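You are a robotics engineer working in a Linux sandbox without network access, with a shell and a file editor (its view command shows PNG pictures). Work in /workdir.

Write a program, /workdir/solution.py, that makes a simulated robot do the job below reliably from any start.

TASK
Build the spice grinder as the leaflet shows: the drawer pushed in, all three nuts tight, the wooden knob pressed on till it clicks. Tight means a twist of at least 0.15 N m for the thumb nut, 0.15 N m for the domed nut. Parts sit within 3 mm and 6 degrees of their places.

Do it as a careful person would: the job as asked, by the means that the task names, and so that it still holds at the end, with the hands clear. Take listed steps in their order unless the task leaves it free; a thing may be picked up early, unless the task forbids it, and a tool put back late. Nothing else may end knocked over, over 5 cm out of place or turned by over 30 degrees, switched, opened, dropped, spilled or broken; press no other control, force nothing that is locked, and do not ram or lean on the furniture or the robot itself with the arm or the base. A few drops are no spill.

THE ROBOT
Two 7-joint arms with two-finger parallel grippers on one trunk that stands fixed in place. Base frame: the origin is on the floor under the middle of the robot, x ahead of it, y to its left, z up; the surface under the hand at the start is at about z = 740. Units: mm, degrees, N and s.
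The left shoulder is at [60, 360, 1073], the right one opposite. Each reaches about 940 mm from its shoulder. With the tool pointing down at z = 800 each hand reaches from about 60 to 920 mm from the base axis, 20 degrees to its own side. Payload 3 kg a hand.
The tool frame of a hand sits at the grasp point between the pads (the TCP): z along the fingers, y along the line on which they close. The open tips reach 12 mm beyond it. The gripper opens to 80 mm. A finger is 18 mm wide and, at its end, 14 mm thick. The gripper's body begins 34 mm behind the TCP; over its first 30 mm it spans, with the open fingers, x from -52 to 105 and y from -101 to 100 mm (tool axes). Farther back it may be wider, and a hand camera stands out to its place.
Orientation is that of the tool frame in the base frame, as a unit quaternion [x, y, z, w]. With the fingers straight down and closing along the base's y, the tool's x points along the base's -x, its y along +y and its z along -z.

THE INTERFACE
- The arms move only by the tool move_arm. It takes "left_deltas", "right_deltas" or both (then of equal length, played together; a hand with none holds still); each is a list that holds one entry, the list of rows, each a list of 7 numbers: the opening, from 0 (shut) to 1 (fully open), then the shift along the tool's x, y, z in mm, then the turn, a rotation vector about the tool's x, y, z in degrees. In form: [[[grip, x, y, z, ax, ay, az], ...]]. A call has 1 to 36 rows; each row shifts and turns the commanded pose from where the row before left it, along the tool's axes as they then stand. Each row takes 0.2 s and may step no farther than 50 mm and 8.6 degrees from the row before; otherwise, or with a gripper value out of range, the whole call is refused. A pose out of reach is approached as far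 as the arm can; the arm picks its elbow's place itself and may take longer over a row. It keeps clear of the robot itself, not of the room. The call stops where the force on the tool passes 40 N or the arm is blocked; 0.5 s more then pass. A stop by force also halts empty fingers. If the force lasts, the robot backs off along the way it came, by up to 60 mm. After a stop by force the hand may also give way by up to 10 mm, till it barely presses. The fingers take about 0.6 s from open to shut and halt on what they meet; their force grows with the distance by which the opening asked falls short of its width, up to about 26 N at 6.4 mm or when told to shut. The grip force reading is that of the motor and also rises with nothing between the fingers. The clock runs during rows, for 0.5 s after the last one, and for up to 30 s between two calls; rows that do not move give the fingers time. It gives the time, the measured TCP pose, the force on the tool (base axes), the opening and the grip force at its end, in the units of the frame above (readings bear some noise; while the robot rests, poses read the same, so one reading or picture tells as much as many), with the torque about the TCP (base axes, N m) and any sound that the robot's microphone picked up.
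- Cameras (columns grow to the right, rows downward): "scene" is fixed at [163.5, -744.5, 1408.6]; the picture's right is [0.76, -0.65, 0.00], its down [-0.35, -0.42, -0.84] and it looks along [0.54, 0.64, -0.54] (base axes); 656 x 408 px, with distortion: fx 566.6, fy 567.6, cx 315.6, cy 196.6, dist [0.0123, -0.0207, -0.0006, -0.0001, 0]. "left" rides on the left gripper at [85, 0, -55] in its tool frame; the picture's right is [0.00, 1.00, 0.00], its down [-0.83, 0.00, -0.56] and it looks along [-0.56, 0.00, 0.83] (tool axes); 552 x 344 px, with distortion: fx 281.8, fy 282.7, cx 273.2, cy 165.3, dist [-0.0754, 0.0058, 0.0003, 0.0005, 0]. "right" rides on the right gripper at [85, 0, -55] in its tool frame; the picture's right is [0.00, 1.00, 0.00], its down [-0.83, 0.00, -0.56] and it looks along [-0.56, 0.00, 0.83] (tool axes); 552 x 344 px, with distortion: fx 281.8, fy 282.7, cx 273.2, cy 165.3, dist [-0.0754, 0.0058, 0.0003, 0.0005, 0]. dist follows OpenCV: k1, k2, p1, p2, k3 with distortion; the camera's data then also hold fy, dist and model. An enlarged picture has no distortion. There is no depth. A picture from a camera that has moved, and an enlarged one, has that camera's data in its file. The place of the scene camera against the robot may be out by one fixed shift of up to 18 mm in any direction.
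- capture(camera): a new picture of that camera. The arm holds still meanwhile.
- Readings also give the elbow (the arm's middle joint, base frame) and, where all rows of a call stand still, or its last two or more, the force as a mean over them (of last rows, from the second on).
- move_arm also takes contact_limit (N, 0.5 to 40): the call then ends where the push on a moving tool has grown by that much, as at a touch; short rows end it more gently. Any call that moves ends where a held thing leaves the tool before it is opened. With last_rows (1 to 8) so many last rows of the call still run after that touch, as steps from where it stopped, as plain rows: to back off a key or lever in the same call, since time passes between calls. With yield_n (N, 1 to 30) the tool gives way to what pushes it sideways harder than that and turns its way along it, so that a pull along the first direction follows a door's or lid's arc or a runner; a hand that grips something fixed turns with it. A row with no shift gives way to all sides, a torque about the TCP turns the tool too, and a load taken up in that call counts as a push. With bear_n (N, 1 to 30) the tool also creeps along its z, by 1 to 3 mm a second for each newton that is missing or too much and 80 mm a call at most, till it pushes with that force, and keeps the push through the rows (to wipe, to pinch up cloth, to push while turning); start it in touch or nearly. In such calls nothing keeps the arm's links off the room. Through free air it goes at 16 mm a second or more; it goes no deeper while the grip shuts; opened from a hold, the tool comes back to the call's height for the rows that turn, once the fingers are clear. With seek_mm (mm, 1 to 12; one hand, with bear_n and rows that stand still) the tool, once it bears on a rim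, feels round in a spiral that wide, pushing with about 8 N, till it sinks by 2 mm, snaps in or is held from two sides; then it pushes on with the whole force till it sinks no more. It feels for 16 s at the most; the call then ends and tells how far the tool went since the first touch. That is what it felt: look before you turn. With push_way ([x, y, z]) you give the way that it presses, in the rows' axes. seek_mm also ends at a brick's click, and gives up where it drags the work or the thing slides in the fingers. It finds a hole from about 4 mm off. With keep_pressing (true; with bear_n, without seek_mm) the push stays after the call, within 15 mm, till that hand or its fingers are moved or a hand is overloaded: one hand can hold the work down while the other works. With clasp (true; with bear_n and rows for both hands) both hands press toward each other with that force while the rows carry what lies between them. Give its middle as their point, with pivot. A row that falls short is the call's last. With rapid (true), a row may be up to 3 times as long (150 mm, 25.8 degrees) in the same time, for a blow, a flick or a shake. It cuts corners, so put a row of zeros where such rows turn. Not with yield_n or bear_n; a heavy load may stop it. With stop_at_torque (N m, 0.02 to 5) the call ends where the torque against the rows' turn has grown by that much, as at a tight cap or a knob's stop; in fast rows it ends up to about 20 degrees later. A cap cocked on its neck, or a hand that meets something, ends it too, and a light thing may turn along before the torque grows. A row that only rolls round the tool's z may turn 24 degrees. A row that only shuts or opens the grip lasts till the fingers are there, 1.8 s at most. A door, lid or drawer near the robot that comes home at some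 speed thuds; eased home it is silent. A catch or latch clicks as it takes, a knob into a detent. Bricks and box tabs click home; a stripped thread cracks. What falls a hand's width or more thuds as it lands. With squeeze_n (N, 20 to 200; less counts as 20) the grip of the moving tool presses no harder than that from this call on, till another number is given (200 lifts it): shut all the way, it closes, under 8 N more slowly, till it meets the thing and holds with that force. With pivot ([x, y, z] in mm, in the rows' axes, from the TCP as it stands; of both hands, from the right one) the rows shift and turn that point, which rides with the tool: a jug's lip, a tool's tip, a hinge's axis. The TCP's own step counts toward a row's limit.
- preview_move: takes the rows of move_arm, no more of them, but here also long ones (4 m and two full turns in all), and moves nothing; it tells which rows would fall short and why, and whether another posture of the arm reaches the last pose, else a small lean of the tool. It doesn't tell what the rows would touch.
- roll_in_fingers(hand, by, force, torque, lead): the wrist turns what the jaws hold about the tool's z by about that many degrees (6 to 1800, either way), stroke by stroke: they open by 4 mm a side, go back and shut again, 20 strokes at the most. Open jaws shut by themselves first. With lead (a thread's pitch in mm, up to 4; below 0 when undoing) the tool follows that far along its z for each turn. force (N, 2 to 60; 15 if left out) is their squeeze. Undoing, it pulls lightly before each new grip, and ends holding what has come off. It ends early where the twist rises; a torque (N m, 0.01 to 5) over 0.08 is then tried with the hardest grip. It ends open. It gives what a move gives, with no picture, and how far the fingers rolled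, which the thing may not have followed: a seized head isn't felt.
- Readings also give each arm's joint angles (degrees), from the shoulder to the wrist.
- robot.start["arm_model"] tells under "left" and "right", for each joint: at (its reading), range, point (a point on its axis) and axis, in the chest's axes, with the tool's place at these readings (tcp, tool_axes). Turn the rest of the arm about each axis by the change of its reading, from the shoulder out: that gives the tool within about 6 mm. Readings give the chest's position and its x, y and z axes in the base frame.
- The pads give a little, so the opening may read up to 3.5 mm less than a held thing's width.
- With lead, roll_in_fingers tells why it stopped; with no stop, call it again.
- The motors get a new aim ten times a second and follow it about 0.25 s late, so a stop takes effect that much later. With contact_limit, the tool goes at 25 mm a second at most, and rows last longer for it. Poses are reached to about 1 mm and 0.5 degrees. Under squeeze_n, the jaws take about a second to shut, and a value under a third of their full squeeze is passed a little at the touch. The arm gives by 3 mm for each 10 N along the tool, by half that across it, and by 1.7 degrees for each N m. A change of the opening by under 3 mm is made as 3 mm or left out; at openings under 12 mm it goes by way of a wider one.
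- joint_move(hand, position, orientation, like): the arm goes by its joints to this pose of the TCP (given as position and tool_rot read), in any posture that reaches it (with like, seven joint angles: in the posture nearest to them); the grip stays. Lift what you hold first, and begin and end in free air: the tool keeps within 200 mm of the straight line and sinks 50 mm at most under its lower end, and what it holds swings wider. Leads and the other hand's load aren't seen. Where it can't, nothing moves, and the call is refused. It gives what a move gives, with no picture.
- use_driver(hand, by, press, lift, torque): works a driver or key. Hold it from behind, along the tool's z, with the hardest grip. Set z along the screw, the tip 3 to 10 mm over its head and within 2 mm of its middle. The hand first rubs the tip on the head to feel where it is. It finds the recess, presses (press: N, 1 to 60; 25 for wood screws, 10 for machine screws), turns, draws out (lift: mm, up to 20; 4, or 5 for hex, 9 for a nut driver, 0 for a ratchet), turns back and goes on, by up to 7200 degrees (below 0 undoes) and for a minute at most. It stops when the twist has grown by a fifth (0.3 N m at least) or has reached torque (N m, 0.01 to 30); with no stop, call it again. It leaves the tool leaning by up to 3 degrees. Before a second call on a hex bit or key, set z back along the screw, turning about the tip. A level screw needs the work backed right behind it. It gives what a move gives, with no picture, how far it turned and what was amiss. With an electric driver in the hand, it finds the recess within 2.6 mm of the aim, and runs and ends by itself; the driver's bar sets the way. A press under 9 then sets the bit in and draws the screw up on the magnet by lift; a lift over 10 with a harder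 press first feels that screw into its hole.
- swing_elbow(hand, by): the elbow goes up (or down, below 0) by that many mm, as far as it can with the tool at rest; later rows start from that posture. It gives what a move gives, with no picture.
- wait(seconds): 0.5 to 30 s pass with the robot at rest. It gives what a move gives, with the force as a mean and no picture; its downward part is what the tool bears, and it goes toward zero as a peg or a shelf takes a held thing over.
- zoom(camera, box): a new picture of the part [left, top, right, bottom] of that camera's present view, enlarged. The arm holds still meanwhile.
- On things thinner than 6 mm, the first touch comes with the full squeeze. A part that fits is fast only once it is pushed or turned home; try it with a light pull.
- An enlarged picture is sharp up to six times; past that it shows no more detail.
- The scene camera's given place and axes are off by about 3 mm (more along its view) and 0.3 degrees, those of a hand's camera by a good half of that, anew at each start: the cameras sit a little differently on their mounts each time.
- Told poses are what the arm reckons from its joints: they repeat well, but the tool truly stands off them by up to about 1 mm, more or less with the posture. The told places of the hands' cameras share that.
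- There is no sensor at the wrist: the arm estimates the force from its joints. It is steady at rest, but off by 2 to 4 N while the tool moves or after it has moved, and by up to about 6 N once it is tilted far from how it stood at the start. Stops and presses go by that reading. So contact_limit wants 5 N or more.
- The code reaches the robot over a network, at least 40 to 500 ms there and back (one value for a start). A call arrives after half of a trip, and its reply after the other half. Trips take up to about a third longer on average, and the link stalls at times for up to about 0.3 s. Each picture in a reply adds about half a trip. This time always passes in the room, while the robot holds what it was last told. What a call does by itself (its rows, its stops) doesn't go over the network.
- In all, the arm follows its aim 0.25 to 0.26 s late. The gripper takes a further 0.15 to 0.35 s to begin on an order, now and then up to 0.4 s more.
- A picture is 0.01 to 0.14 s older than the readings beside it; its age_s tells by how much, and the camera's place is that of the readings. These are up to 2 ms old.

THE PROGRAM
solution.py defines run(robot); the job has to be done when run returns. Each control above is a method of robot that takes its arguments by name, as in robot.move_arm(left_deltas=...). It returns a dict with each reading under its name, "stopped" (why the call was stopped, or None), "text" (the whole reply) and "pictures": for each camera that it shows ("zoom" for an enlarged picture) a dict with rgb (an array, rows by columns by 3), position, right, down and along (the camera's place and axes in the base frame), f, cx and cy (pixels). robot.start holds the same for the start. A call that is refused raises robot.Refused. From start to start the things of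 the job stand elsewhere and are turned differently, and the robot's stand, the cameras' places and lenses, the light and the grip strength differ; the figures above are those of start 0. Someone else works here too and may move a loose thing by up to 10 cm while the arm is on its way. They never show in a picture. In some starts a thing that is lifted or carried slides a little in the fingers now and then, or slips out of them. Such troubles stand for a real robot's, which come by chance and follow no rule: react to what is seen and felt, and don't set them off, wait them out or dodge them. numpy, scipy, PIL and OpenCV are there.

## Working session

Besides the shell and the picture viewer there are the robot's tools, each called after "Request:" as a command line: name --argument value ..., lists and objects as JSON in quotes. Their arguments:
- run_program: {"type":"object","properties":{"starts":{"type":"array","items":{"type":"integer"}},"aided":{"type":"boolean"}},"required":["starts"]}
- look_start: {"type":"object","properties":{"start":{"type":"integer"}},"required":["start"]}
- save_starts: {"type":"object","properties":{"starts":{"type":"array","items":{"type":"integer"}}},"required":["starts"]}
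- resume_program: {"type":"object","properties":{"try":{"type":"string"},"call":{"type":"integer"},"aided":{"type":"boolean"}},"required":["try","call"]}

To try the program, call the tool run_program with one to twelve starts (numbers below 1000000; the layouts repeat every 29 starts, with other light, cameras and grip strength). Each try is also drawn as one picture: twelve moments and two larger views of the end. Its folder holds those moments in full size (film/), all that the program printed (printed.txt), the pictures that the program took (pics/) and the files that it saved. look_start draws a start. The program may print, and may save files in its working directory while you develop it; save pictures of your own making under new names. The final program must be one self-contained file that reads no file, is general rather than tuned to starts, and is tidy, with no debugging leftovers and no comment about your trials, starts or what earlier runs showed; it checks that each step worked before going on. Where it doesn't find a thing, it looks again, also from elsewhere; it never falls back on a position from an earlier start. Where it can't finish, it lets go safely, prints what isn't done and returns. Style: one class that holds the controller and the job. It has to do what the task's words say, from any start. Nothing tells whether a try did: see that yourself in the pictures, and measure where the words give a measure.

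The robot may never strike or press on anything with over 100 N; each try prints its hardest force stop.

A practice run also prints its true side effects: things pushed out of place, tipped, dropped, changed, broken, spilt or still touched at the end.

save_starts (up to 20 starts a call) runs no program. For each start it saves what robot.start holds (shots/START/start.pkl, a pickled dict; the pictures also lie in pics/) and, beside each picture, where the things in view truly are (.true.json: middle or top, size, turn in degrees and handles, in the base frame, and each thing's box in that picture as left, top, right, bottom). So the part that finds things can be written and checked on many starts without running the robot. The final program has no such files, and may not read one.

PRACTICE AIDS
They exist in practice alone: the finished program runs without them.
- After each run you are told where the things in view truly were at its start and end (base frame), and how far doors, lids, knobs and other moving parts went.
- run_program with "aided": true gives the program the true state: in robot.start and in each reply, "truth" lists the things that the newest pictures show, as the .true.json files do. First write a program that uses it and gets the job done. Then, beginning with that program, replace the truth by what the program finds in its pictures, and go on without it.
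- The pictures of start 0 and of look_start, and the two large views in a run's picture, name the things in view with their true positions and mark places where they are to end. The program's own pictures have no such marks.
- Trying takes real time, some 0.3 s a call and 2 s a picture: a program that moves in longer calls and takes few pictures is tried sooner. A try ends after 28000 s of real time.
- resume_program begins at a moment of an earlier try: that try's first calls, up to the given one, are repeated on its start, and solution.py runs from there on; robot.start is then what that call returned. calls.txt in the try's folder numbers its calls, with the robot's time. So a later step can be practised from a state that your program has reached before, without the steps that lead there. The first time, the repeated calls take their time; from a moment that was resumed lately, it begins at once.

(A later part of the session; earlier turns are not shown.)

```bash
cd /workdir && ls && wc -l src/* && cat build.py && cat dry.py
```

```text
a.pkl
a.txt
b.pkl
b.txt
bias.pkl
build.py
core.py
d1.txt
d2.txt
devhooks.py
dry.py
dry_.py
dv.py
e1.py
e2.py
ed.py
fallback_045.py
feat.pkl
geo.py
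got0.pkl
got1.pkl
got10.pkl
got11.pkl
got12.pkl
got13.pkl
got14.pkl
got15.pkl
got16.pkl
got17.pkl
got18.pkl
got19.pkl
got2.pkl
got3.pkl
got4.pkl
got5.pkl
got6.pkl
got7.pkl
got8.pkl
got9.pkl
lg.sh
lib0.py
m1.png
m2.png
mont.py
o1.txt
o2.txt
p.out
p1.py
p2.py
p3.py
pics
poses.pkl
runs
shots
sm.sh
solution.py
src
src_v1
src_v2
src_v3
src_v4
start0
t1.py
t10.py
t11.py
t12.py
t13.py
t14.py
t15.py
t16.py
t17.py
t18.py
t19.py
t2.py
t20.py
t21.py
t22.py
t23.py
t24.py
t25.py
t26.py
t27.py
t27b.py
t28.py
t29.py
t3.py
t30.py
t31.py
t32.py
t33.py
t34.py
t35.py
t36.py
t37.py
t38.py
t39.py
t4.py
t40.py
t41.py
t42.py
t43.py
t44.py
t45.py
t46.py
t47.py
t48.py
t5.py
t6.py
t7.py
t8.py
t9.py
t_drawer.txt
t_hopper.txt
t_ring.txt
t_shaft.txt
tab.py
tb.txt
tune.py
tune2.py
tune_bushing.pkl
tune_crank.pkl
tune_drawer.pkl
tune_hopper.pkl
tune_ring.pkl
tune_shaft.pkl
vf.py
vv.py
   209 src/10_geometry.py
    89 src/20_parts.py
   194 src/25_holds.py
   128 src/30_edges.py
   164 src/40_search.py
   161 src/50_arm.py
   514 src/60_robot.py
   778 src/70_job.py
  2237 total
import glob,sys
def text(dev=False):
    s='\n'.join(open(f).read().rstrip('\n')+'\n' for f in sorted(glob.glob('/workdir/src/*.py')))
    return s
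if __name__=='__main__':
    s=text()
    open('/workdir/core.py','w').write(s)
    extra=''.join('\n\n'+open(f).read() for f in sys.argv[1:] if f!='core')
    if sys.argv[1:]!=['core']: open('/workdir/solution.py','w').write(s+extra)
# dry run of the planning on true layouts, with a perfect kinematic robot
from dv import *
import traceback
class R:
    class Refused(Exception): pass
class Dry(GrinderBuilder):
    def __init__(s,start,T):
        r=R(); r.start=pickle.load(open(f'/workdir/shots/{start%20}/start.pkl','rb')); super().__init__(r); s.T=T; s.notes=[]; s.want=None; s.calls=0
        s.reading['text']='click'
    clicked=property(lambda s:True,lambda s,v:None)
    def call(s,control,**kw):
        s.calls+=1
        if control=='move_arm':
            for h in HANDS:
                if h+'_deltas' in kw:
                    P=s.tool(h)
                    assert 1<=len(kw[h+'_deltas'][0])<=36
                    for g,*d in kw[h+'_deltas'][0]:
                        assert norm(d[:3])<=50 and (norm(d[3:])<=8.6 or norm(d[3:5])<1e-6 and abs(d[5])<24) and 0<=g<=1,(g,d)
                        P=P@shift(*d[:3])@turn(*d[3:])
                    s.reading[h+'_position']=P[:3,3]; s.reading[h+'_tool_rot']=Rotation.from_matrix(P[:3,:3]).as_quat()
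                    s.reading[h+'_finger_gap']=g*80 or (s.want if s.want and h==s.hand else 15)
            return dict(stopped=None,text='click')
        return {'stopped':None if kw['by']==1800 and 0 else 'twist','fingers rolled':10,'text':''}
    def look(s,*a): return None
    def measure(s,name,*a,**k):
        if name in s.fitted and name=="bridge": return s.loose["case"]@SEATS[name][0]
        if name in s.fitted and name=='drawer' and s.fitted[name][1,3]>-35: return s.loose['case']@SEATS[name][0]
        return s.pose_of(name)
    def check_neighbours(s,*a): pass
    def find_crank(s,*a):
        if 'knob' in s.fitted: s.fitted['knob']=s.seats('knob')[0]
        return True
    def inspect(s,*a): return True
    def contorted(s,*a): return False
    def unwind(s,*a): pass
    def survey(s): s.loose.update({n:P for n,P in s.T.items()})
    def pick(s,name,hand,way):
        s.want,s.hand=way['width'],hand; h,lean=heading_and_lean(s.loose[name]@way['taken'])
        s.notes.append(f"{name.replace('thumb ','')}:{hand[0]}"+(f"{lean[:2].round().astype(int).tolist()}" if norm(lean)>2 and name!='hopper' else '')); super().pick(name,hand,way)
    def put_down(s,goal): s.notes[-1]+=f">{goal[:2,3].round().astype(int).tolist()}"+(f"@{yaw_of(goal):.0f}" if not is_round(s.load['name']) else f"t{tilt_of(goal):.0f}"*bool(is_tipped(goal))); super().put_down(goal)
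    def slide_case(s,goal): s.notes[-1]+=f">{goal[:2,3].round().astype(int).tolist()}@{yaw_of(goal):.0f}"; super().slide_case(goal)
    def wring(s,*a): return True
    def tighten_domed_nut(s): s.want=None; super().tighten_domed_nut()
def dry(st,T):
    b=Dry(st,T); t=time.time(); res='OK'
    for label,step in b.steps():
        try: step()
        except RuntimeError as e: res=f'FAIL {label}: {e}'; break
    print(st,res,f'{time.time()-t:.0f}s',b.calls,' '.join(n for n in b.notes if '>' in n or VERB),flush=True); return b
VERB=False
if __name__=='__main__':
    for st in map(int,sys.argv[1:]): dry(st,truth(st))
```

```bash
cd /workdir && cat src/70_job.py
```

```text
    def check_neighbours(self, name, view):
        """Stop if something that should show near a part is gone from its place."""
        for other in self.loose:
            if norm(self.loose[other][:2, 3] - self.loose[name][:2, 3]) < 170:
                solids = placed(SOLIDS[other], self.loose[other])
                colour = main_colour(solids)
                points = np.vstack([surface_points(s, 2) for s in solids if s["colour"] == colour])
                votes = colour_votes([view], colour, points, self.solids())
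                if len(votes) > 0.15 * len(points) and votes.mean() < 0.15:
                    raise RuntimeError(f"the {other} has been moved")

    # ------------------------------------------------------------ taking and putting down

    def pick(self, name, hand, way):
        self.make_way(hand, *HANDS)
        self.opening[hand] = way["opening"]
        before = self.loose[name] @ way["taken"] @ shift(z=-45)
        self.wanted, self.approach = name, (hand, self.loose[name] @ way["taken"])
        self.travel(hand, at_height(before, HIGH))
        self.check_neighbours(name, self.look(hand))
        self.travel(hand, before, floor=0)
        self.relocate(name, self.look_at(hand, name))
        grasp = self.loose[name] @ way["taken"]
        self.close_in(hand, grasp)
        self.set_opening(hand, 0)
        if not way["least"] < self.gap(hand) < way["width"] + min(4.0, way["width"] / 2):
            self.set_opening(hand, way["opening"])
            self.withdraw(hand, 45)
            raise RuntimeError(f"the fingers missed the {name}")
        self.load = dict(hand=hand, name=name, grasp=way["grasp"], width=self.gap(hand), stops=0)
        if name != "case":
            self.move(hand, raised(self.tool(hand), 18), step=6)

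    def let_go(self):
        """Open the fingers and draw them back; returns where the part was left."""
        hand, name = self.load["hand"], self.load["name"]
        pose = self.pose_of(name)
        self.set_opening(hand, self.gap(hand) + 9)
        self.load, self.loose[name] = None, pose
        self.withdraw(hand, 45)
        return pose

    def put_down(self, goal):
        """Set the part in hand on the table; one that is not upright may roll or topple."""
        hand, name = self.load["hand"], self.load["name"]
        self.travel(hand, raised(goal, 18) @ self.load["grasp"], floor=0)
        depth = 2 if self.check_load() else 18
        self.settle(hand, raised(goal, 12) @ self.load["grasp"])
        tips = lowest(finger_solids(self.gap(hand) + 9), [goal @ self.load["grasp"]])[0]
        self.move(hand, raised(goal, max(-depth, 0.5 - tips)) @ self.load["grasp"], step=3, contact_limit=6)
        left = self.let_go()
        if tilt_of(goal) < 1:
            self.loose[name] = on_table(*left[:2, 3], yaw_of(left))
        else:
            self.loose[name] = settled(name, goal)
            self.review(name)

    def slide_case(self, goal):
        """The case is too heavy to hang from its rim, so it is drawn over the table."""
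        hand = self.load["hand"]
        grasp = self.load["grasp"] = inv(self.loose["case"]) @ self.tool(hand)
        path = [raised(pose, 2) @ grasp for pose in table_path(self.loose["case"], goal, 6, 2.5)]
        arrived = self.follow(hand, path + [raised(path[-1], -2)])
        self.let_go()
        self.check_case(hand, slewed=True)
        if not arrived:
            raise RuntimeError("the case was held up on its way")

    # ------------------------------------------------------------ thinking ahead

    def kept_free(self, case, lane):
        """The room that is needed to bring the case to a pose, and to work on it there."""
        rooms = placed([CASE_ROOM, *DRAWER_ROOM] if lane else [CASE_ROOM], case)
        return rooms + [room for pose in table_path(self.loose["case"], case, 25, 12)
                        for room in placed([SLIDING_ROOM], pose)]

    def free_places(self, name, case, lying=False):
        """Spots where a part is handy and in no one's way, each as poses with their costs."""
        own, points = cloud(name), self.points(name)
        middle = (own[:, :2].min(axis=0) + own[:, :2].max(axis=0)) / 2
        radius = norm(own[:, :2] - middle, axis=1).max()
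        if lying:
            radius = max(radius, np.ptp(own[:, 2]) / 2) + 15
        spots = np.array([(x, y, TABLE_Z + np.ptp(own[:, 2]))
                          for x in range(440, 741, 20) for y in range(-440, 441, 20)])
        gaps = [cKDTree(points[points[:, 2] > TABLE_Z + z, :2]).query(spots[:, :2])[0] - margin
                for z, margin in ((-5, 25), (35, 45))]
        gaps += [distance_to(room, carry(inv(room["frame"]), spots))
                 for room in self.kept_free(case, "drawer" not in self.fitted)]
        free = np.min(gaps, axis=0) - radius
        costs = (norm(spots - self.pose_of(name)[:3, 3], axis=1) / 80 + np.abs(spots[:, 1]) / 200
                 + np.maximum(0, 35 - free) / 6)
        yaws = (-45, 0, 45, 135, 180, 225)
        if is_round(name) or name == "drawer":
            yaws = range(0, 360, 30) if is_round(name) else range(-135, -44, 30)
        chosen = []
        for k in np.argsort(costs):
            if free[k] > 0 and all(norm(spots[k] - spots[other]) > 60 for other in chosen):
                chosen.append(k)
        return [[(on_table(*spots[k, :2], yaw) @ shift(*-middle), costs[k]) for yaw in yaws]
                for k in chosen]

    def covered(self, name):
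        """Whether another part lies on a part; where the crank overlaps one, it is the crank."""
        lifted = raised(self.loose[name], 7)
        points = self.points(name, *self.fitted, "case")
        return name != "crank" and clearances(SOLIDS[name], [lifted], points)[0] < -0.5

    def neighbour(self, name):
        """The nearest small part beside a given one."""
        own = cKDTree(carry(self.loose[name], cloud(name)))
        gaps = {other: own.query(carry(pose, cloud(other)))[0].min()
                for other, pose in self.loose.items() if other in SEATS and other != name}
        if min(gaps.values(), default=np.inf) > 90:
            raise RuntimeError(f"the {name} is out of reach")
        return min(gaps, key=gaps.get)

    @contextlib.contextmanager
    def imagined(self):
        """Moves that are thought out in here leave the known places as they were."""
        saved = dict(self.loose), dict(self.fitted)
        try:
            yield
        finally:
            self.loose, self.fitted = saved

    def seats(self, name):
        """The poses in the case's frame in which a part may be fitted."""
        if name == "crank":
            return self.crank_seats()
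        seat = levelled(self.fitted["crank"] @ shift(THROW, 0, 8)) if name == "knob" else SEATS[name][0]
        if name == "drawer":
            return [seat @ shift(y=-48)]
        return [seat @ turn(z=yaw) for yaw in range(0, 360, 15 if is_round(name) else 180)]

    def plan_fitting(self, name):
        return self.plan(name, [(self.loose["case"] @ seat, 0) for seat in self.seats(name)], "fit")

    def places_aside(self, name, case):
        return [place for spot in self.free_places(name, case)[:8] for place in spot]

    def places_to_fit_from(self, name, case):
        places = []
        for spot in self.free_places(name, case):
            for group in [spot] if is_round(name) else [[place] for place in spot]:
                with self.imagined():
                    self.loose[name] = group[0][0]
                    places += group if self.plan_fitting(name) else []
            if len(places) >= 5 * len(spot):
                break
        return places

    def places_to_lie(self, name, case, tilts):
        """Places to let a tipped part go at. One that stays tipped is best taken by its top."""
        places = []
        for spot, tilt in itertools.product(self.free_places(name, case, True)[:5], tilts):
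            lie = resting(name, tilt)
            rest = tilt_of(settled(name, lie))
            for place, cost in spot:
                top = carry(place, (120, 0, 0)) - case[:3, 3]
                awkward = 5 + rest / 12 + 3 * place[0, 0] + max(0, 230 - norm(top)) / 8
                places.append((place @ lie, cost + abs(tilt - rest) / 4 + awkward * (rest > 1)))
        return places

    def think_move(self, name, places, case, may_clear=True):
        """Moves that bring a part to one of places(name, case), after what hems it in.

        A tipped part that cannot be stood up there is stood up part way, or else brought nearer.
        """
        moves, pose = [], self.loose[name]
        for _ in range(3 if may_clear else 1):
            choice = self.plan(name, places(name, case), "move")
            for tilts, purpose in ((better_tilts(name, pose), "move"), ([tilt_of(pose)], "fetch")
                                   ) if is_round(name) and is_tipped(pose) else ():
                choice = choice or self.plan(name, self.places_to_lie(name, case, tilts), purpose)
            if choice:
                self.loose[name] = settled(name, choice[2])
                return moves + [(name, *choice)]
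            if may_clear:
                moves += self.think_move(self.neighbour(name), self.places_aside, case, False)
        raise RuntimeError(f"the {name} cannot be taken")

    def think_slide(self, station):
        """Moves that bring the case to a station, changing the hold where one won't do."""
        path, moves = [self.loose["case"], *table_path(self.loose["case"], station, 25, 8)], []
        while len(path) > 1:
            points, options = self.points("case"), []
            for _, takers in self.takers("case", holds("case", path[0], "move")):
                for cost, hand, way in takers:
                    costs = self.strain(hand, [p @ way["taken"] for p in path], way["opening"], points)
                    count = np.argmax(np.append(costs, np.inf))
                    options.append((cost + costs[:count].max(initial=0) - 30 * count, count, hand, way))
            _, count, hand, way = min(options, key=lambda option: option[0], default=[0] * 4)
            if count < 2 or len(moves) > 2:
                raise RuntimeError("the case cannot be brought there")
            path = path[count - 1:]
            self.loose["case"] = path[0]
            moves.append(("case", hand, way, path[0]))
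        return moves

    def think_fitting(self, name):
        """The moves that make a part ready to be fitted, and the plan for fitting it."""
        moves = []
        for _ in range(6):
            choice = self.plan_fitting(name)
            if choice:
                return moves, choice
            moves += self.think_move(name, self.places_to_fit_from, self.loose["case"])
        raise RuntimeError(f"no hold was found for the {name}")

    def carry_out(self, moves):
        """Make moves, up to one whose outcome calls for a new plan."""
        for name, hand, way, goal in moves:
            self.pick(name, hand, way)
            (self.slide_case if name == "case" else self.put_down)(goal)
            if tilt_of(goal) > 1:
                return

    def make_ready(self, name):
        """Bring a part to where it can be fitted from; returns the hand, hold and seat for that."""
        for _ in range(9):
            with self.imagined():
                moves, (hand, way, goal) = self.think_fitting(name)
            if not moves:
                return hand, way, inv(self.loose["case"]) @ goal
            self.carry_out(moves)
        raise RuntimeError(f"the {name} cannot be made ready")

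    def take(self, name):
        """Pick a part up in a hold that can fit it; returns the seat that it is to go to."""
        hand, way, seat = self.make_ready(name)
        self.pick(name, hand, way)
        return seat

    def in_the_way(self, case):
        """The things that would hinder bringing the case to a pose, or the work there."""
        names, slack = [], 7 * (case is self.loose["case"])
        for lane, group in ((False, {"drawer"}), (True, self.loose.keys() - {"case", "drawer"})):
            points = {name: carry(self.loose[name], cloud(name)[::9]) for name in group}
            owners = np.repeat(list(points), [len(own) for own in points.values()])
            points = np.vstack(list(points.values()))
            for room in self.kept_free(case, lane):
                names += owners[inside(room, carry(inv(room["frame"]), points), slack)].tolist()
        return sorted(set(names))

    def stations(self):
        """Poses for the case, handiest first, each with the parts that lie in its way."""
        now = self.loose["case"]
        poses = [on_table(x, y, yaw) for x, y, yaw in itertools.product(
            range(560, 701, 20), range(-80, 101, 20), range(-195, 16, 15))]
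        if 550 < now[0, 3] < 710 and abs(now[1, 3]) < 110 and now[1, 0] < 0.4:
            poses.append(now)
        options = []
        for pose in poses:
            names = self.in_the_way(pose)
            if not {"leaflet", "rest"} & set(names):
                cost = (7 * len(names) + 10 * (pose is not now) + norm(pose[:2, 3] - now[:2, 3]) / 80
                        + norm(pose[:2, 3] - (610, 0)) / 20 + abs(wrap(yaw_of(pose) + 90)) / 100
                        + abs(wrap(yaw_of(pose) - yaw_of(now))) / 60)
                options.append((cost, pose, names))
        tried = []
        for _, pose, names in sorted(options, key=lambda option: option[0]):
            if all(norm((inv(pose) @ other - np.eye(4)) @ (0, 80, 0, 1)) > 35 for other in tried):
                tried.append(pose)
                yield pose, names

    def rehearse(self):
        """Think the building through; returns the first part that could not be fitted."""
        for name, (seat, _) in SEATS.items():
            try:
                self.think_fitting(name)
            except RuntimeError:
                return name
            self.fitted[name] = seat
            del self.loose[name]
        return None

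    def think_station(self):
        """Moves that bring the case where the hands can work, and parts where they can get them."""
        for station, first in itertools.islice(self.stations(), 40):
            while len(set(first)) == len(first):
                with self.imagined():
                    try:
                        moves = [move for name in first
                                 for move in self.think_move(name, self.places_aside, station)]
                        if station is not self.loose["case"]:
                            moves += self.think_slide(station)
                    except RuntimeError:
                        break
                    first.append(self.rehearse())
                if first[-1] is None:
                    return moves
        raise RuntimeError("there is no room to work on the case")

    # ------------------------------------------------------------ the steps

    def station_case(self):
        for _ in range(8):
            moves = self.think_station()
< truncated lines 300-472 >
... z) @ corner @ turn(z=yaw * side) @ inv(corner) @ grasp
                 for x, y, z, yaw in DRAWER_ENTRY]
        self.settle(hand, stops[0])
        path = [pose for a, b in zip(stops, stops[1:]) for pose in between(a, b, 2)]
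        if self.follow(hand, path, contact_limit=12):
            self.move(hand, goal @ shift(y=-39) @ grasp, step=4, contact_limit=12, yield_n=3)

    def reach_for(self, name, poses, opening, hands=HANDS, twist=0, back=45):
        """Bring the handiest hand before one of some poses given in a fitted part's frame."""
        frame, points, options = levelled(self.pose_of(name)), self.points(name), []
        for hand in hands:
            costs = self.strain(hand, [frame @ pose for pose in poses], opening, points, twist)
            way = norm(self.tool(hand)[:3, 3] - frame[:3, 3]) / 100
            options.append((costs.min() + way, hand, np.argmin(costs)))
        cost, hand, best = min(options)
        if cost == np.inf:
            raise RuntimeError(f"the {name} is out of reach")
        self.make_way(hand, *hands)
        self.opening[hand] = 80.0 if opening == 0 else opening
        self.approach = hand, frame @ poses[best]
        self.travel(hand, frame @ poses[best] @ shift(z=-back), floor=0)
        self.sighted(hand, name)
        pose = levelled(self.pose_of(name)) @ poses[best]
        if norm((pose - frame @ poses[best])[:3, 3]) > 20:
            raise RuntimeError(f"the {name} is not where it was")
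        self.opening[hand] = opening
        return hand, pose

    def close_in(self, hand, pose):
        """Go the last stretch to a pose along the tool, feeling for anything in the way."""
        self.settle(hand, pose @ shift(z=-38))
        if not self.move(hand, pose, step=5, contact_limit=10):
            self.withdraw(hand, 45)
            raise RuntimeError(f"the {hand} hand met something")
        self.settle(hand, pose)

    def push_drawer(self):
        seat, touch = SEATS["drawer"][0], shift(0, -72, 30) @ turn(z=90) @ DOWN
        hand, before = self.reach_for("drawer", [shift(y=-18) @ touch], 0, back=140)
        home = self.loose["case"] @ seat @ touch
        self.move(hand, raised(before, 38))
        self.close_in(hand, before)
        self.move(hand, home @ shift(x=-6), step=3, contact_limit=8)
        self.fitted["drawer"] = seat @ shift(y=min(0, -(inv(home) @ self.tool(hand))[0, 3]))
        self.move(hand, self.tool(hand) @ shift(x=12), step=6)
        self.opening[hand] = 80.0
        self.travel(hand, home @ shift(-40, 0, -140), floor=0)
        if not (self.sighted(hand, "drawer") and self.seated("drawer", seat)):
            raise RuntimeError("the drawer is not home")

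    def touch(self, name, point):
        """Set shut fingers on a point of a fitted part; returns the hand."""
        poses = [shift(*point) @ turn(z=a) @ DOWN @ shift(z=-15) for a in range(0, 360, 15)]
        hand, over = self.reach_for(name, poses, 0)
        self.stay(hand)
        self.move(hand, over @ shift(z=-3), step=10)
        self.settle(hand, over)
        self.move(hand, over @ shift(z=15), step=2, contact_limit=6)
        return hand

    def stand_off(self, hand, name):
        """Lift shut fingers off a part; tells whether it is seen then."""
        self.withdraw(hand, 50)
        self.set_opening(hand, 80)
        return self.sighted(hand, name)

    def press_bridge(self):
        """The bridge may wedge on its posts: bear on its ends in turn, the higher one first."""
        seat, bridge = SEATS["bridge"][0], self.fitted["bridge"]
        for side in np.array([1, -1] * 3) * (1 if bridge[2, 0] > 0 else -1):
            if carry(self.fitted["bridge"], [(-60, 0, 0), (60, 0, 0)])[:, 2].max() < seat[2, 3] + 2:
                break
            hand = self.touch("bridge", (38 * side, 0, 8))
            self.bear_down(hand, [self.tool(hand)] * 6, 12)
            self.stand_off(hand, "bridge")
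        if abs(self.fitted["bridge"][2, 3] - seat[2, 3]) > 2.5:
            raise RuntimeError("the bridge does not come down")
        self.fitted["bridge"] = seat

    def reach_round(self, name, hands=HANDS, twist=0):
        """Put an open hand round a round part that is on the grinder; returns the hand."""
        height, width, _ = ROUND_HOLDS[name]
        poses = [shift(z=height + 2) @ turn(z=a) @ DOWN for a in range(0, 360, 15)]
        hand, grasp = self.reach_for(name, poses, width + 12, hands, twist)
        self.close_in(hand, grasp)
        return hand

    def unwind(self, hand, room):
        """Roll the tool until the arm's last joint has some room to both of its ends."""
        low, high = self.arms[hand]["range"][6]
        for _ in range(3):
            wrist = self.reading[hand + "_joint angles"][6]
            angle = np.clip(wrist, low + room, high - room) - wrist
            if abs(angle) > 10:
                self.move(hand, self.tool(hand) @ turn(z=angle * wrist_sense(self.arms[hand])))

    def roll(self, hand, degrees):
        """Spin a nut down lightly, until the twist rises or it has gone so far."""
        reply = dict(stopped=None)
        while degrees > 60 and not reply["stopped"]:
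            reply = self.call("roll_in_fingers", hand=hand, by=min(degrees, 1800), force=15,
                              torque=0.2, lead=1.0)
            degrees -= max(reply["fingers rolled"], 300)
        self.opening[hand] = self.gap(hand)
        self.unwind(hand, 85)

    def wring(self, hand):
        """Turn a nut with the hardest grip. It is tight once its corners push the jaws apart."""
        middle, opening = self.tool(hand), self.opening[hand]
        for _ in range(4):
            self.move(hand, middle @ turn(z=-45))
            self.set_opening(hand, 0)
            gaps = []
            for _ in range(10):
                self.move(hand, self.tool(hand) @ turn(z=9))
                gaps.append(self.gap(hand))
                if gaps[-1] < opening / 2:
                    raise RuntimeError("the nut has rolled out of the fingers")
            self.set_opening(hand, opening)
            tight = np.max(gaps - np.minimum.accumulate(gaps)) > 0.55
            if tight:
                break
        self.move(hand, middle)
        return tight

    def tighten(self, name, hands=HANDS, turns=None):
        """Turn a nut tight, or just run it down by some turns."""
        hand, tight = self.reach_round(name, hands, twist=50), False
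        for _ in range(1 if turns else 4):
            self.roll(hand, 360 * (turns or 9))
            tight = not turns and self.wring(hand)
            if tight:
                break
        self.withdraw(hand, 45)
        self.fitted[name] = shift(z=SEATS[name][0][2, 3] - self.fitted[name][2, 3]) @ self.fitted[name]
        seen = self.sighted(hand, name, slewed=True)
        if not turns and not (tight and seen and self.seated(name, SEATS[name][0])):
            raise RuntimeError(f"the {name} is not tight")

    def crank_seats(self):
        """Seats in which one hand can hold the crank still while the other turns its nut."""
        case, points, options = self.loose["case"], self.points("crank"), []
        nut = [case @ shift(z=180) @ turn(z=a) @ DOWN for a in range(0, 360, 60)]
        for holder, turner, side in (("left", "right", 1), ("right", "left", -1)):
            yaws = np.arange(100, 171, 10)
            seats = [SEATS["crank"][0] @ turn(z=side * yaw - yaw_of(case)) for yaw in yaws]
            costs = self.strain(holder, [case @ seat @ CRANK_FORK for seat in seats], 30, points)
            costs += self.strain(turner, nut, 36, points).min() + np.abs(yaws - 130) / 10
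            options += [(cost, seat) for cost, seat in zip(costs, seats) if cost < np.inf]
        return [seat for _, seat in sorted(options, key=lambda option: option[0])[:4]]

    def fit_crank(self):
        """Put the crank on the shaft, and twist it until it sinks over the square."""
        seat = self.take("crank")
        hand = self.load["hand"]
        goal = self.lower("crank", seat, 11.5)
        for angles in (range(0, 50, 2), range(48, -50, -2), range(-48, 1, 2)):
            start = self.tool(hand) @ turn(z=-angles[0])
            self.bear_down(hand, [start @ turn(z=angle) for angle in angles], 5)
        if self.pose_of("crank")[2, 3] > goal[2, 3] + 3.5:
            raise RuntimeError("the crank does not sink over the square")
        self.leave("crank", seat)

    def tighten_domed_nut(self):
        """One hand keeps the crank from turning while the other turns the nut."""
        holder = HANDS[int(self.pose_of("crank")[1, 0] < 0)]
        turner, = set(HANDS) - {holder}
        self.stand_by(*HANDS)
        fork = shift(z=SEATS["crank"][0][2, 3] - self.fitted["crank"][2, 3]) @ CRANK_FORK
        self.close_in(*self.reach_for("crank", [fork], 40, [holder]))
        self.set_opening(holder, 20)
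        self.tighten("domed nut", [turner])
        self.fitted["crank"] = SEATS["crank"][0] @ turn(z=yaw_of(self.fitted["crank"]))
        self.stand_by(turner)
        self.set_opening(holder, 40)
        self.withdraw(holder, 60)
        self.stand_by(holder)

    def swing_crank(self, tolerance):
        """By its nut, turn the shaft until the crank points as the leaflet shows.

        The jaws line the nut up with its flats, so later grips keep to those of the first.
        """
        for _ in range(7):
            poses = [shift(z=26) @ turn(z=self.flats + a) @ DOWN for a in range(0, 360, 30)]
            hand, grasp = self.reach_for("crank", poses, 37, twist=min(70, abs(yaw_of(self.fitted["crank"]))))
            angle = np.clip(-yaw_of(self.fitted["crank"]), -70, 70)
            if abs(angle) < tolerance:
                return
            self.close_in(hand, grasp)
            self.set_opening(hand, 0)
            self.move(hand, self.tool(hand) @ turn(z=-angle))
            self.set_opening(hand, 37)
            self.withdraw(hand, 45)
            self.fitted["crank"] = turn(z=angle) @ self.fitted["crank"]
            if not self.sighted(hand, "crank"):
                raise RuntimeError("the crank is not seen")
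            self.flats = heading_of(inv(self.pose_of("crank")) @ self.tool(hand))
        if abs(yaw_of(self.fitted["crank"])) > tolerance + 1:
            raise RuntimeError("the crank does not point the right way")

    def fit_knob(self):
        """Set the knob on its pin, and bear on it with shut fingers until it clicks."""
        self.clicked &= "knob" in self.fitted
        self.fit_part("knob")
        hand = self.touch("knob", (0, 0, 37))
        for force in (14, 22, 30):
            if not self.clicked:
                self.bear_down(hand, [self.tool(hand)] * 8, force)
        if not self.clicked:
            self.move(hand, self.tool(hand) @ shift(z=18), step=0.6)
        self.stand_off(hand, "crank")
        seen = self.sighted(hand, "knob")
        if not (seen or self.clicked):
            del self.fitted["knob"]
        if not (seen and self.clicked and self.seated("knob", self.seats("knob")[0], 4)):
            raise RuntimeError("the knob has not clicked on")

    def steps(self):
        step = functools.partial
        first, second = "first thumb nut", "second thumb nut"
        return [
            ("find", self.survey),
            ("case", self.station_case),
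            ("drawer", self.fit_drawer),
            ("push", self.push_drawer),
            *[(name, step(self.fit_part, name)) for name in ("ring", "shaft", "hopper", "bridge")],
            ("seat bridge", self.press_bridge),
            (first, step(self.fit_part, first)),
            ("run down", step(self.tighten, first, turns=5.4)),
            (second, step(self.fit_part, second)),
            ("tighten second", step(self.tighten, second)),
            ("tighten first", step(self.tighten, first)),
            *[(name, step(self.fit_part, name)) for name in ("bushing", "collar")],
            ("crank", self.fit_crank),
            ("domed nut", step(self.fit_part, "domed nut")),
            ("tighten domed", self.tighten_domed_nut),
            ("swing", step(self.swing_crank, 5)),
            ("knob", self.fit_knob),
            ("swing back", step(self.swing_crank, 1)),
        ]

    def clear_hands(self):
        """After trouble: draw both hands back, with what they hold unless that is caught fast."""
        for hand in sorted(HANDS, key=lambda h: -self.tool(h)[2, 3]):
            if self.carried(hand) and self.load["stops"] > 1:
                name = self.load["name"]
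                self.let_go()
                del self.loose[name]
            if self.carried(hand):
                self.move(hand, raised(self.tool(hand), 10), step=5)
                continue
            if self.tool(hand)[2, 3] < HIGH - 20:
                self.set_opening(hand, min(80, max(self.gap(hand), self.opening[hand]) + 9))
                self.withdraw(hand, 45)
            self.unwind(hand, 25)
            self.opening[hand] = 80.0
            try:
                self.stand_by(hand)
            except RuntimeError:
                self.escape(hand)

    def free_hands(self):
        """Draw the hands back, and put down what is still in one of them."""
        self.clear_hands()
        if self.load:
            hand, name, grasp = (self.load[key] for key in ("hand", "name", "grasp"))
            places = self.places_aside(name, self.loose["case"])
            if is_round(name) and is_tipped(self.pose_of(name)):
                places += self.places_to_lie(name, self.loose["case"], TILTS[name])
            if not places:
                raise RuntimeError(f"there is no room for the {name}")
            costs = self.strain(hand, [raised(place, 4) @ grasp for place, _ in places],
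                                self.gap(hand) + 9, self.points(name)) + [cost for _, cost in places]
            self.put_down(places[np.argmin(costs)][0])

    def recover(self):
        self.free_hands()
        self.survey()
        if self.wanted in self.loose and self.wanted in TILTS and self.loose[self.wanted][2, 3] < TABLE_Z + 60:
            self.review(self.wanted)

    def attempt(self, label, step):
        for tries in range(8):
            try:
                if tries:
                    self.recover()
                step()
                return True
            except Exception as trouble:
                print(f"{label}: {trouble}")
                self.mishaps += [self.approach] if self.approach else []
                self.approach = None
        return False

    def build(self):
        steps = self.steps()
        while steps and self.attempt(*steps[0]):
            del steps[0]
        for finish in (self.free_hands, *(functools.partial(self.stand_by, hand) for hand in HANDS)):
                finish()
        print("Not done: " + ", ".join(label for label, _ in steps) if steps else "The grinder is built.")


def run(robot):
    GrinderBuilder(robot).build()
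```

```bash
cd /workdir && sed -n 296,475p src/70_job.py
```

```text
    def station_case(self):
        for _ in range(8):
            moves = self.think_station()
            if not moves:
                return
            self.carry_out(moves)

    def check_case(self, hand, slewed=False):
        """Measure the case from where a hand is, which may have slewed it; returns the view."""
        view, case, grip = self.look(hand), self.loose["case"], shift(*self.tool(hand)[:3, 3])
        guesses = [grip @ turn(z=angle) @ inv(grip) @ on_table(*case[:2, 3], yaw_of(case))
                   for angle in (sorted(range(-18, 19, 3), key=abs) if slewed else (0,))]
        case = self.measure("case", [view], (2, 2, 1, 0.25, 0.25, 1), 6 + 3 * slewed, guesses)
        if case is None:
            raise RuntimeError("the case is not where it was")
        self.loose["case"] = case
        return view

    def check_hold(self):
        """Stop if the part in hand has shifted; it is then taken to hang lower than it did."""
        if not self.check_load():
            self.load["grasp"] = self.load["grasp"] @ shift(z=-12)
            raise RuntimeError(f"the {self.load['name']} has shifted in the fingers")

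    def aim(self, name, seat):
        """Measure the case and the part in hand; returns the pose the part is to reach."""
        hand = self.load["hand"]
        view = self.check_case(hand)
        self.check_hold()
        goal = self.loose["case"] @ seat
        if name in GUIDES:
            guide, point = GUIDES[name]
            if name == "knob" and not self.find_crank([view, self.look_at(hand, guide)]):
                raise RuntimeError("the crank is not seen")
            close = self.look(hand, carry(self.pose_of(guide) @ shift(*point), SURROUNDINGS))
            pose = self.measure(guide, [view, close], (0.4, 0.4, 0.5, 0.3, 0.3, 0.5), 3)
            goal[:2, 3] = carry(self.pose_of(guide) if pose is None else pose, point)[:2]
        return goal

    def bear_down(self, hand, poses, force, **options):
        """Move through poses while pressing straight down."""
        down = [float(value) for value in -self.tool(hand)[2, :3]]
        self.follow(hand, poses, bear_n=force, push_way=down, **options)

    def lower(self, name, seat, slack):
        """Lower the part in hand on to its seat, until it is no more than slack above it."""
        hand, entry = self.load["hand"], SEATS[name][1] - seat[2, 3]
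        top = self.points(*self.loose.keys() - {"case"}, name)[:, 2].max() - TABLE_Z - seat[2, 3]
        goal = self.loose["case"] @ seat
        self.travel(hand, raised(goal, max(top, entry) + 12) @ self.load["grasp"], floor=0)
        if top > entry + 10:
            goal = self.aim(name, seat)
            self.settle(hand, raised(goal, top + 8) @ self.load["grasp"])

        def left():
            return self.pose_of(name)[2, 3] - goal[2, 3]

        def astray():
            return norm(self.pose_of(name)[:2, 3] - goal[:2, 3]) > 4

        # The knob would tip in the fingers if it were dragged about, so it is set down anew.
        for x, y in PECKS if name == "knob" else [(0, 0)] * 3:
            self.move(hand, raised(goal, entry + 8) @ self.load["grasp"], step=10)
            goal = self.aim(name, seat)
            grasp = self.load["grasp"] @ shift(x, y)
            self.settle(hand, raised(goal, entry + 2.5) @ grasp)
            self.move(hand, raised(goal, -2) @ grasp, step=3, contact_limit=6)
            for options in ({}, dict(seek_mm=4)):
                if left() > slack and name != "knob":
                    self.bear_down(hand, [self.tool(hand)] * 4, 9, **options)
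                    self.check_load()
            if left() <= slack and astray():
                self.check_case(hand, slewed=True)
                goal = self.loose["case"] @ seat
            if left() <= slack and not astray():
                return goal
            self.move(hand, raised(self.tool(hand), max(0, entry + 8 - left())), step=5)
        raise RuntimeError(f"the {name} does not go on")

    def find_crank(self, views):
        """Measure the crank on its shaft, where it swings freely and droops until it is clamped."""
        clamped = "domed nut" in self.fitted and self.seated("domed nut", SEATS["domed nut"][0])
        hub = self.loose["case"] @ SEATS["crank"][0] @ turn(z=yaw_of(self.fitted["crank"]))
        droops = [shift(20) @ turn(y=angle) @ shift(-20) for angle in ((2.5, 0) if clamped else (13, 7, 1))]
        arm, others = list(itertools.product(range(25, 97, 3), (-5, 0, 5), (8,))), self.solids("crank")

        def redness(yaw):
            votes = colour_votes(views, "red", carry(hub @ turn(z=yaw) @ droops[0], arm), others)
            return (votes - 0.4).sum() - abs(yaw) / 10

        from_above = views[0]["tool"][2, 2] < -0.8
        likeliest = max(range(-180, 180, 3), key=redness) if from_above else 0
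        guesses = [hub @ turn(z=likeliest + yaw) @ droop
                   for yaw in ((0, -3, 3) if from_above else (0, -3, 3, -6, 6, -9, 9)) for droop in droops]
        spread = (1, 1, 0.7, 0.8, 0.8, 2) if clamped else (0.6, 0.6, 1.5, 1, 1, 2)
        pose = self.measure("crank", views, spread, 7, guesses, least=0.33 if from_above else 0.15)
        if pose is not None:
            self.fitted["crank"] = inv(self.loose["case"]) @ pose
            if "knob" in self.fitted:
                self.fitted["knob"] = self.seats("knob")[0]
        return pose is not None

    def sighted(self, hand, name, slewed=False):
        """Measure the case and a part on it; tells whether the part was seen."""
        view, close = self.check_case(hand, slewed), self.look_at(hand, name)
        if name == "crank":
            return self.find_crank([view, close])
        pose = self.measure(name, [close], (0.6, 0.6, 3, 1, 1, 2), 7)
        if pose is not None:
            self.fitted[name] = inv(self.loose["case"]) @ pose
        return pose is not None

    def seated(self, name, seat, tolerance=2.5):
        error = inv(seat) @ self.fitted[name]
        play = 2 * (name in GUIDES)
        return max(abs(error[2, 3]), norm(error[:2, 3]) - play, tilt_of(error) / 2) < tolerance

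    def confirm(self, hand, name, seat):
        """See that a part sits as it should when just put on; if not, it no longer counts as fitted."""
        seat, tolerance = raised(seat, PROUD.get(name, 0)), 5.5 if name in PROUD else 2.5
        self.fitted[name] = seat
        seen = self.sighted(hand, name, slewed=True)
        if not (seen and self.seated(name, seat, 8 if name == "crank" else tolerance)):
            pose = self.loose["case"] @ self.fitted.pop(name)
            self.loose.update({name: pose} if seen else {})
            raise RuntimeError(f"the {name} is not seated")
        if name not in ("bridge", "crank"):
            self.fitted[name] = seat

    def leave(self, name, seat):
        """Let go of the part in hand, and see that it stays in its seat."""
        hand = self.load["hand"]
        self.let_go()
        del self.loose[name]
        self.confirm(hand, name, seat)

    def search_seat(self, name):
        """Look whether a part that got away has dropped into its seat."""
        seat = self.fitted[name] = self.seats(name)[0]
        poses = [shift(z=SEATS[name][1] - seat[2, 3] + 30) @ turn(z=a) @ DOWN for a in range(0, 360, 30)]
        try:
            hand, _ = self.reach_for(name, poses, 80, back=40)
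        finally:
            pose = self.fitted.pop(name)
        self.confirm(hand, name, seat @ turn(z=yaw_of(inv(seat) @ pose)))
        if name == "crank":
            self.loose[name] = self.loose["case"] @ self.fitted.pop(name)

    def fit_part(self, name):
        if name not in self.fitted:
            seat = self.take(name)
            self.lower(name, seat, PROUD.get(name, 0) + 3.5)
            self.leave(name, self.seats(name)[0] if name == "knob" else seat)

    def fit_drawer(self):
        (hand, way, _), seat = self.make_ready("drawer"), SEATS["drawer"][0]
        self.make_way(hand, *HANDS)
        self.travel(hand, self.loose["case"] @ seat @ shift(0, 20, 150) @ way["grasp"])
        self.check_case(hand)
        self.pick("drawer", hand, way)
        self.travel(hand, self.loose["case"] @ seat @ shift(0, -122, 10) @ self.load["grasp"], floor=0)
        for side, rise in itertools.product((1, -1), (1.2, 2.4, 0.2)):
            self.check_hold()
            goal = self.loose["case"] @ raised(seat, rise)
            self.insert_drawer(goal, side)
            if (inv(goal) @ self.pose_of("drawer"))[1, 3] > -47:
                self.let_go()
                self.fitted["drawer"] = inv(self.loose["case"]) @ self.loose.pop("drawer")
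                return
            self.move(hand, goal @ shift(y=-114) @ self.load["grasp"], step=5)
        raise RuntimeError("the drawer does not go in")

    def insert_drawer(self, goal, side):
        """Put one back corner into the opening, lean it on the wall, and swing the other one in."""
        hand, grasp, corner = self.load["hand"], self.load["grasp"], shift(41.5 * side, 62)
        stops = [goal @ shift(x * side, y, z) @ corner @ turn(z=yaw * side) @ inv(corner) @ grasp
                 for x, y, z, yaw in DRAWER_ENTRY]
        self.settle(hand, stops[0])
        path = [pose for a, b in zip(stops, stops[1:]) for pose in between(a, b, 2)]
```

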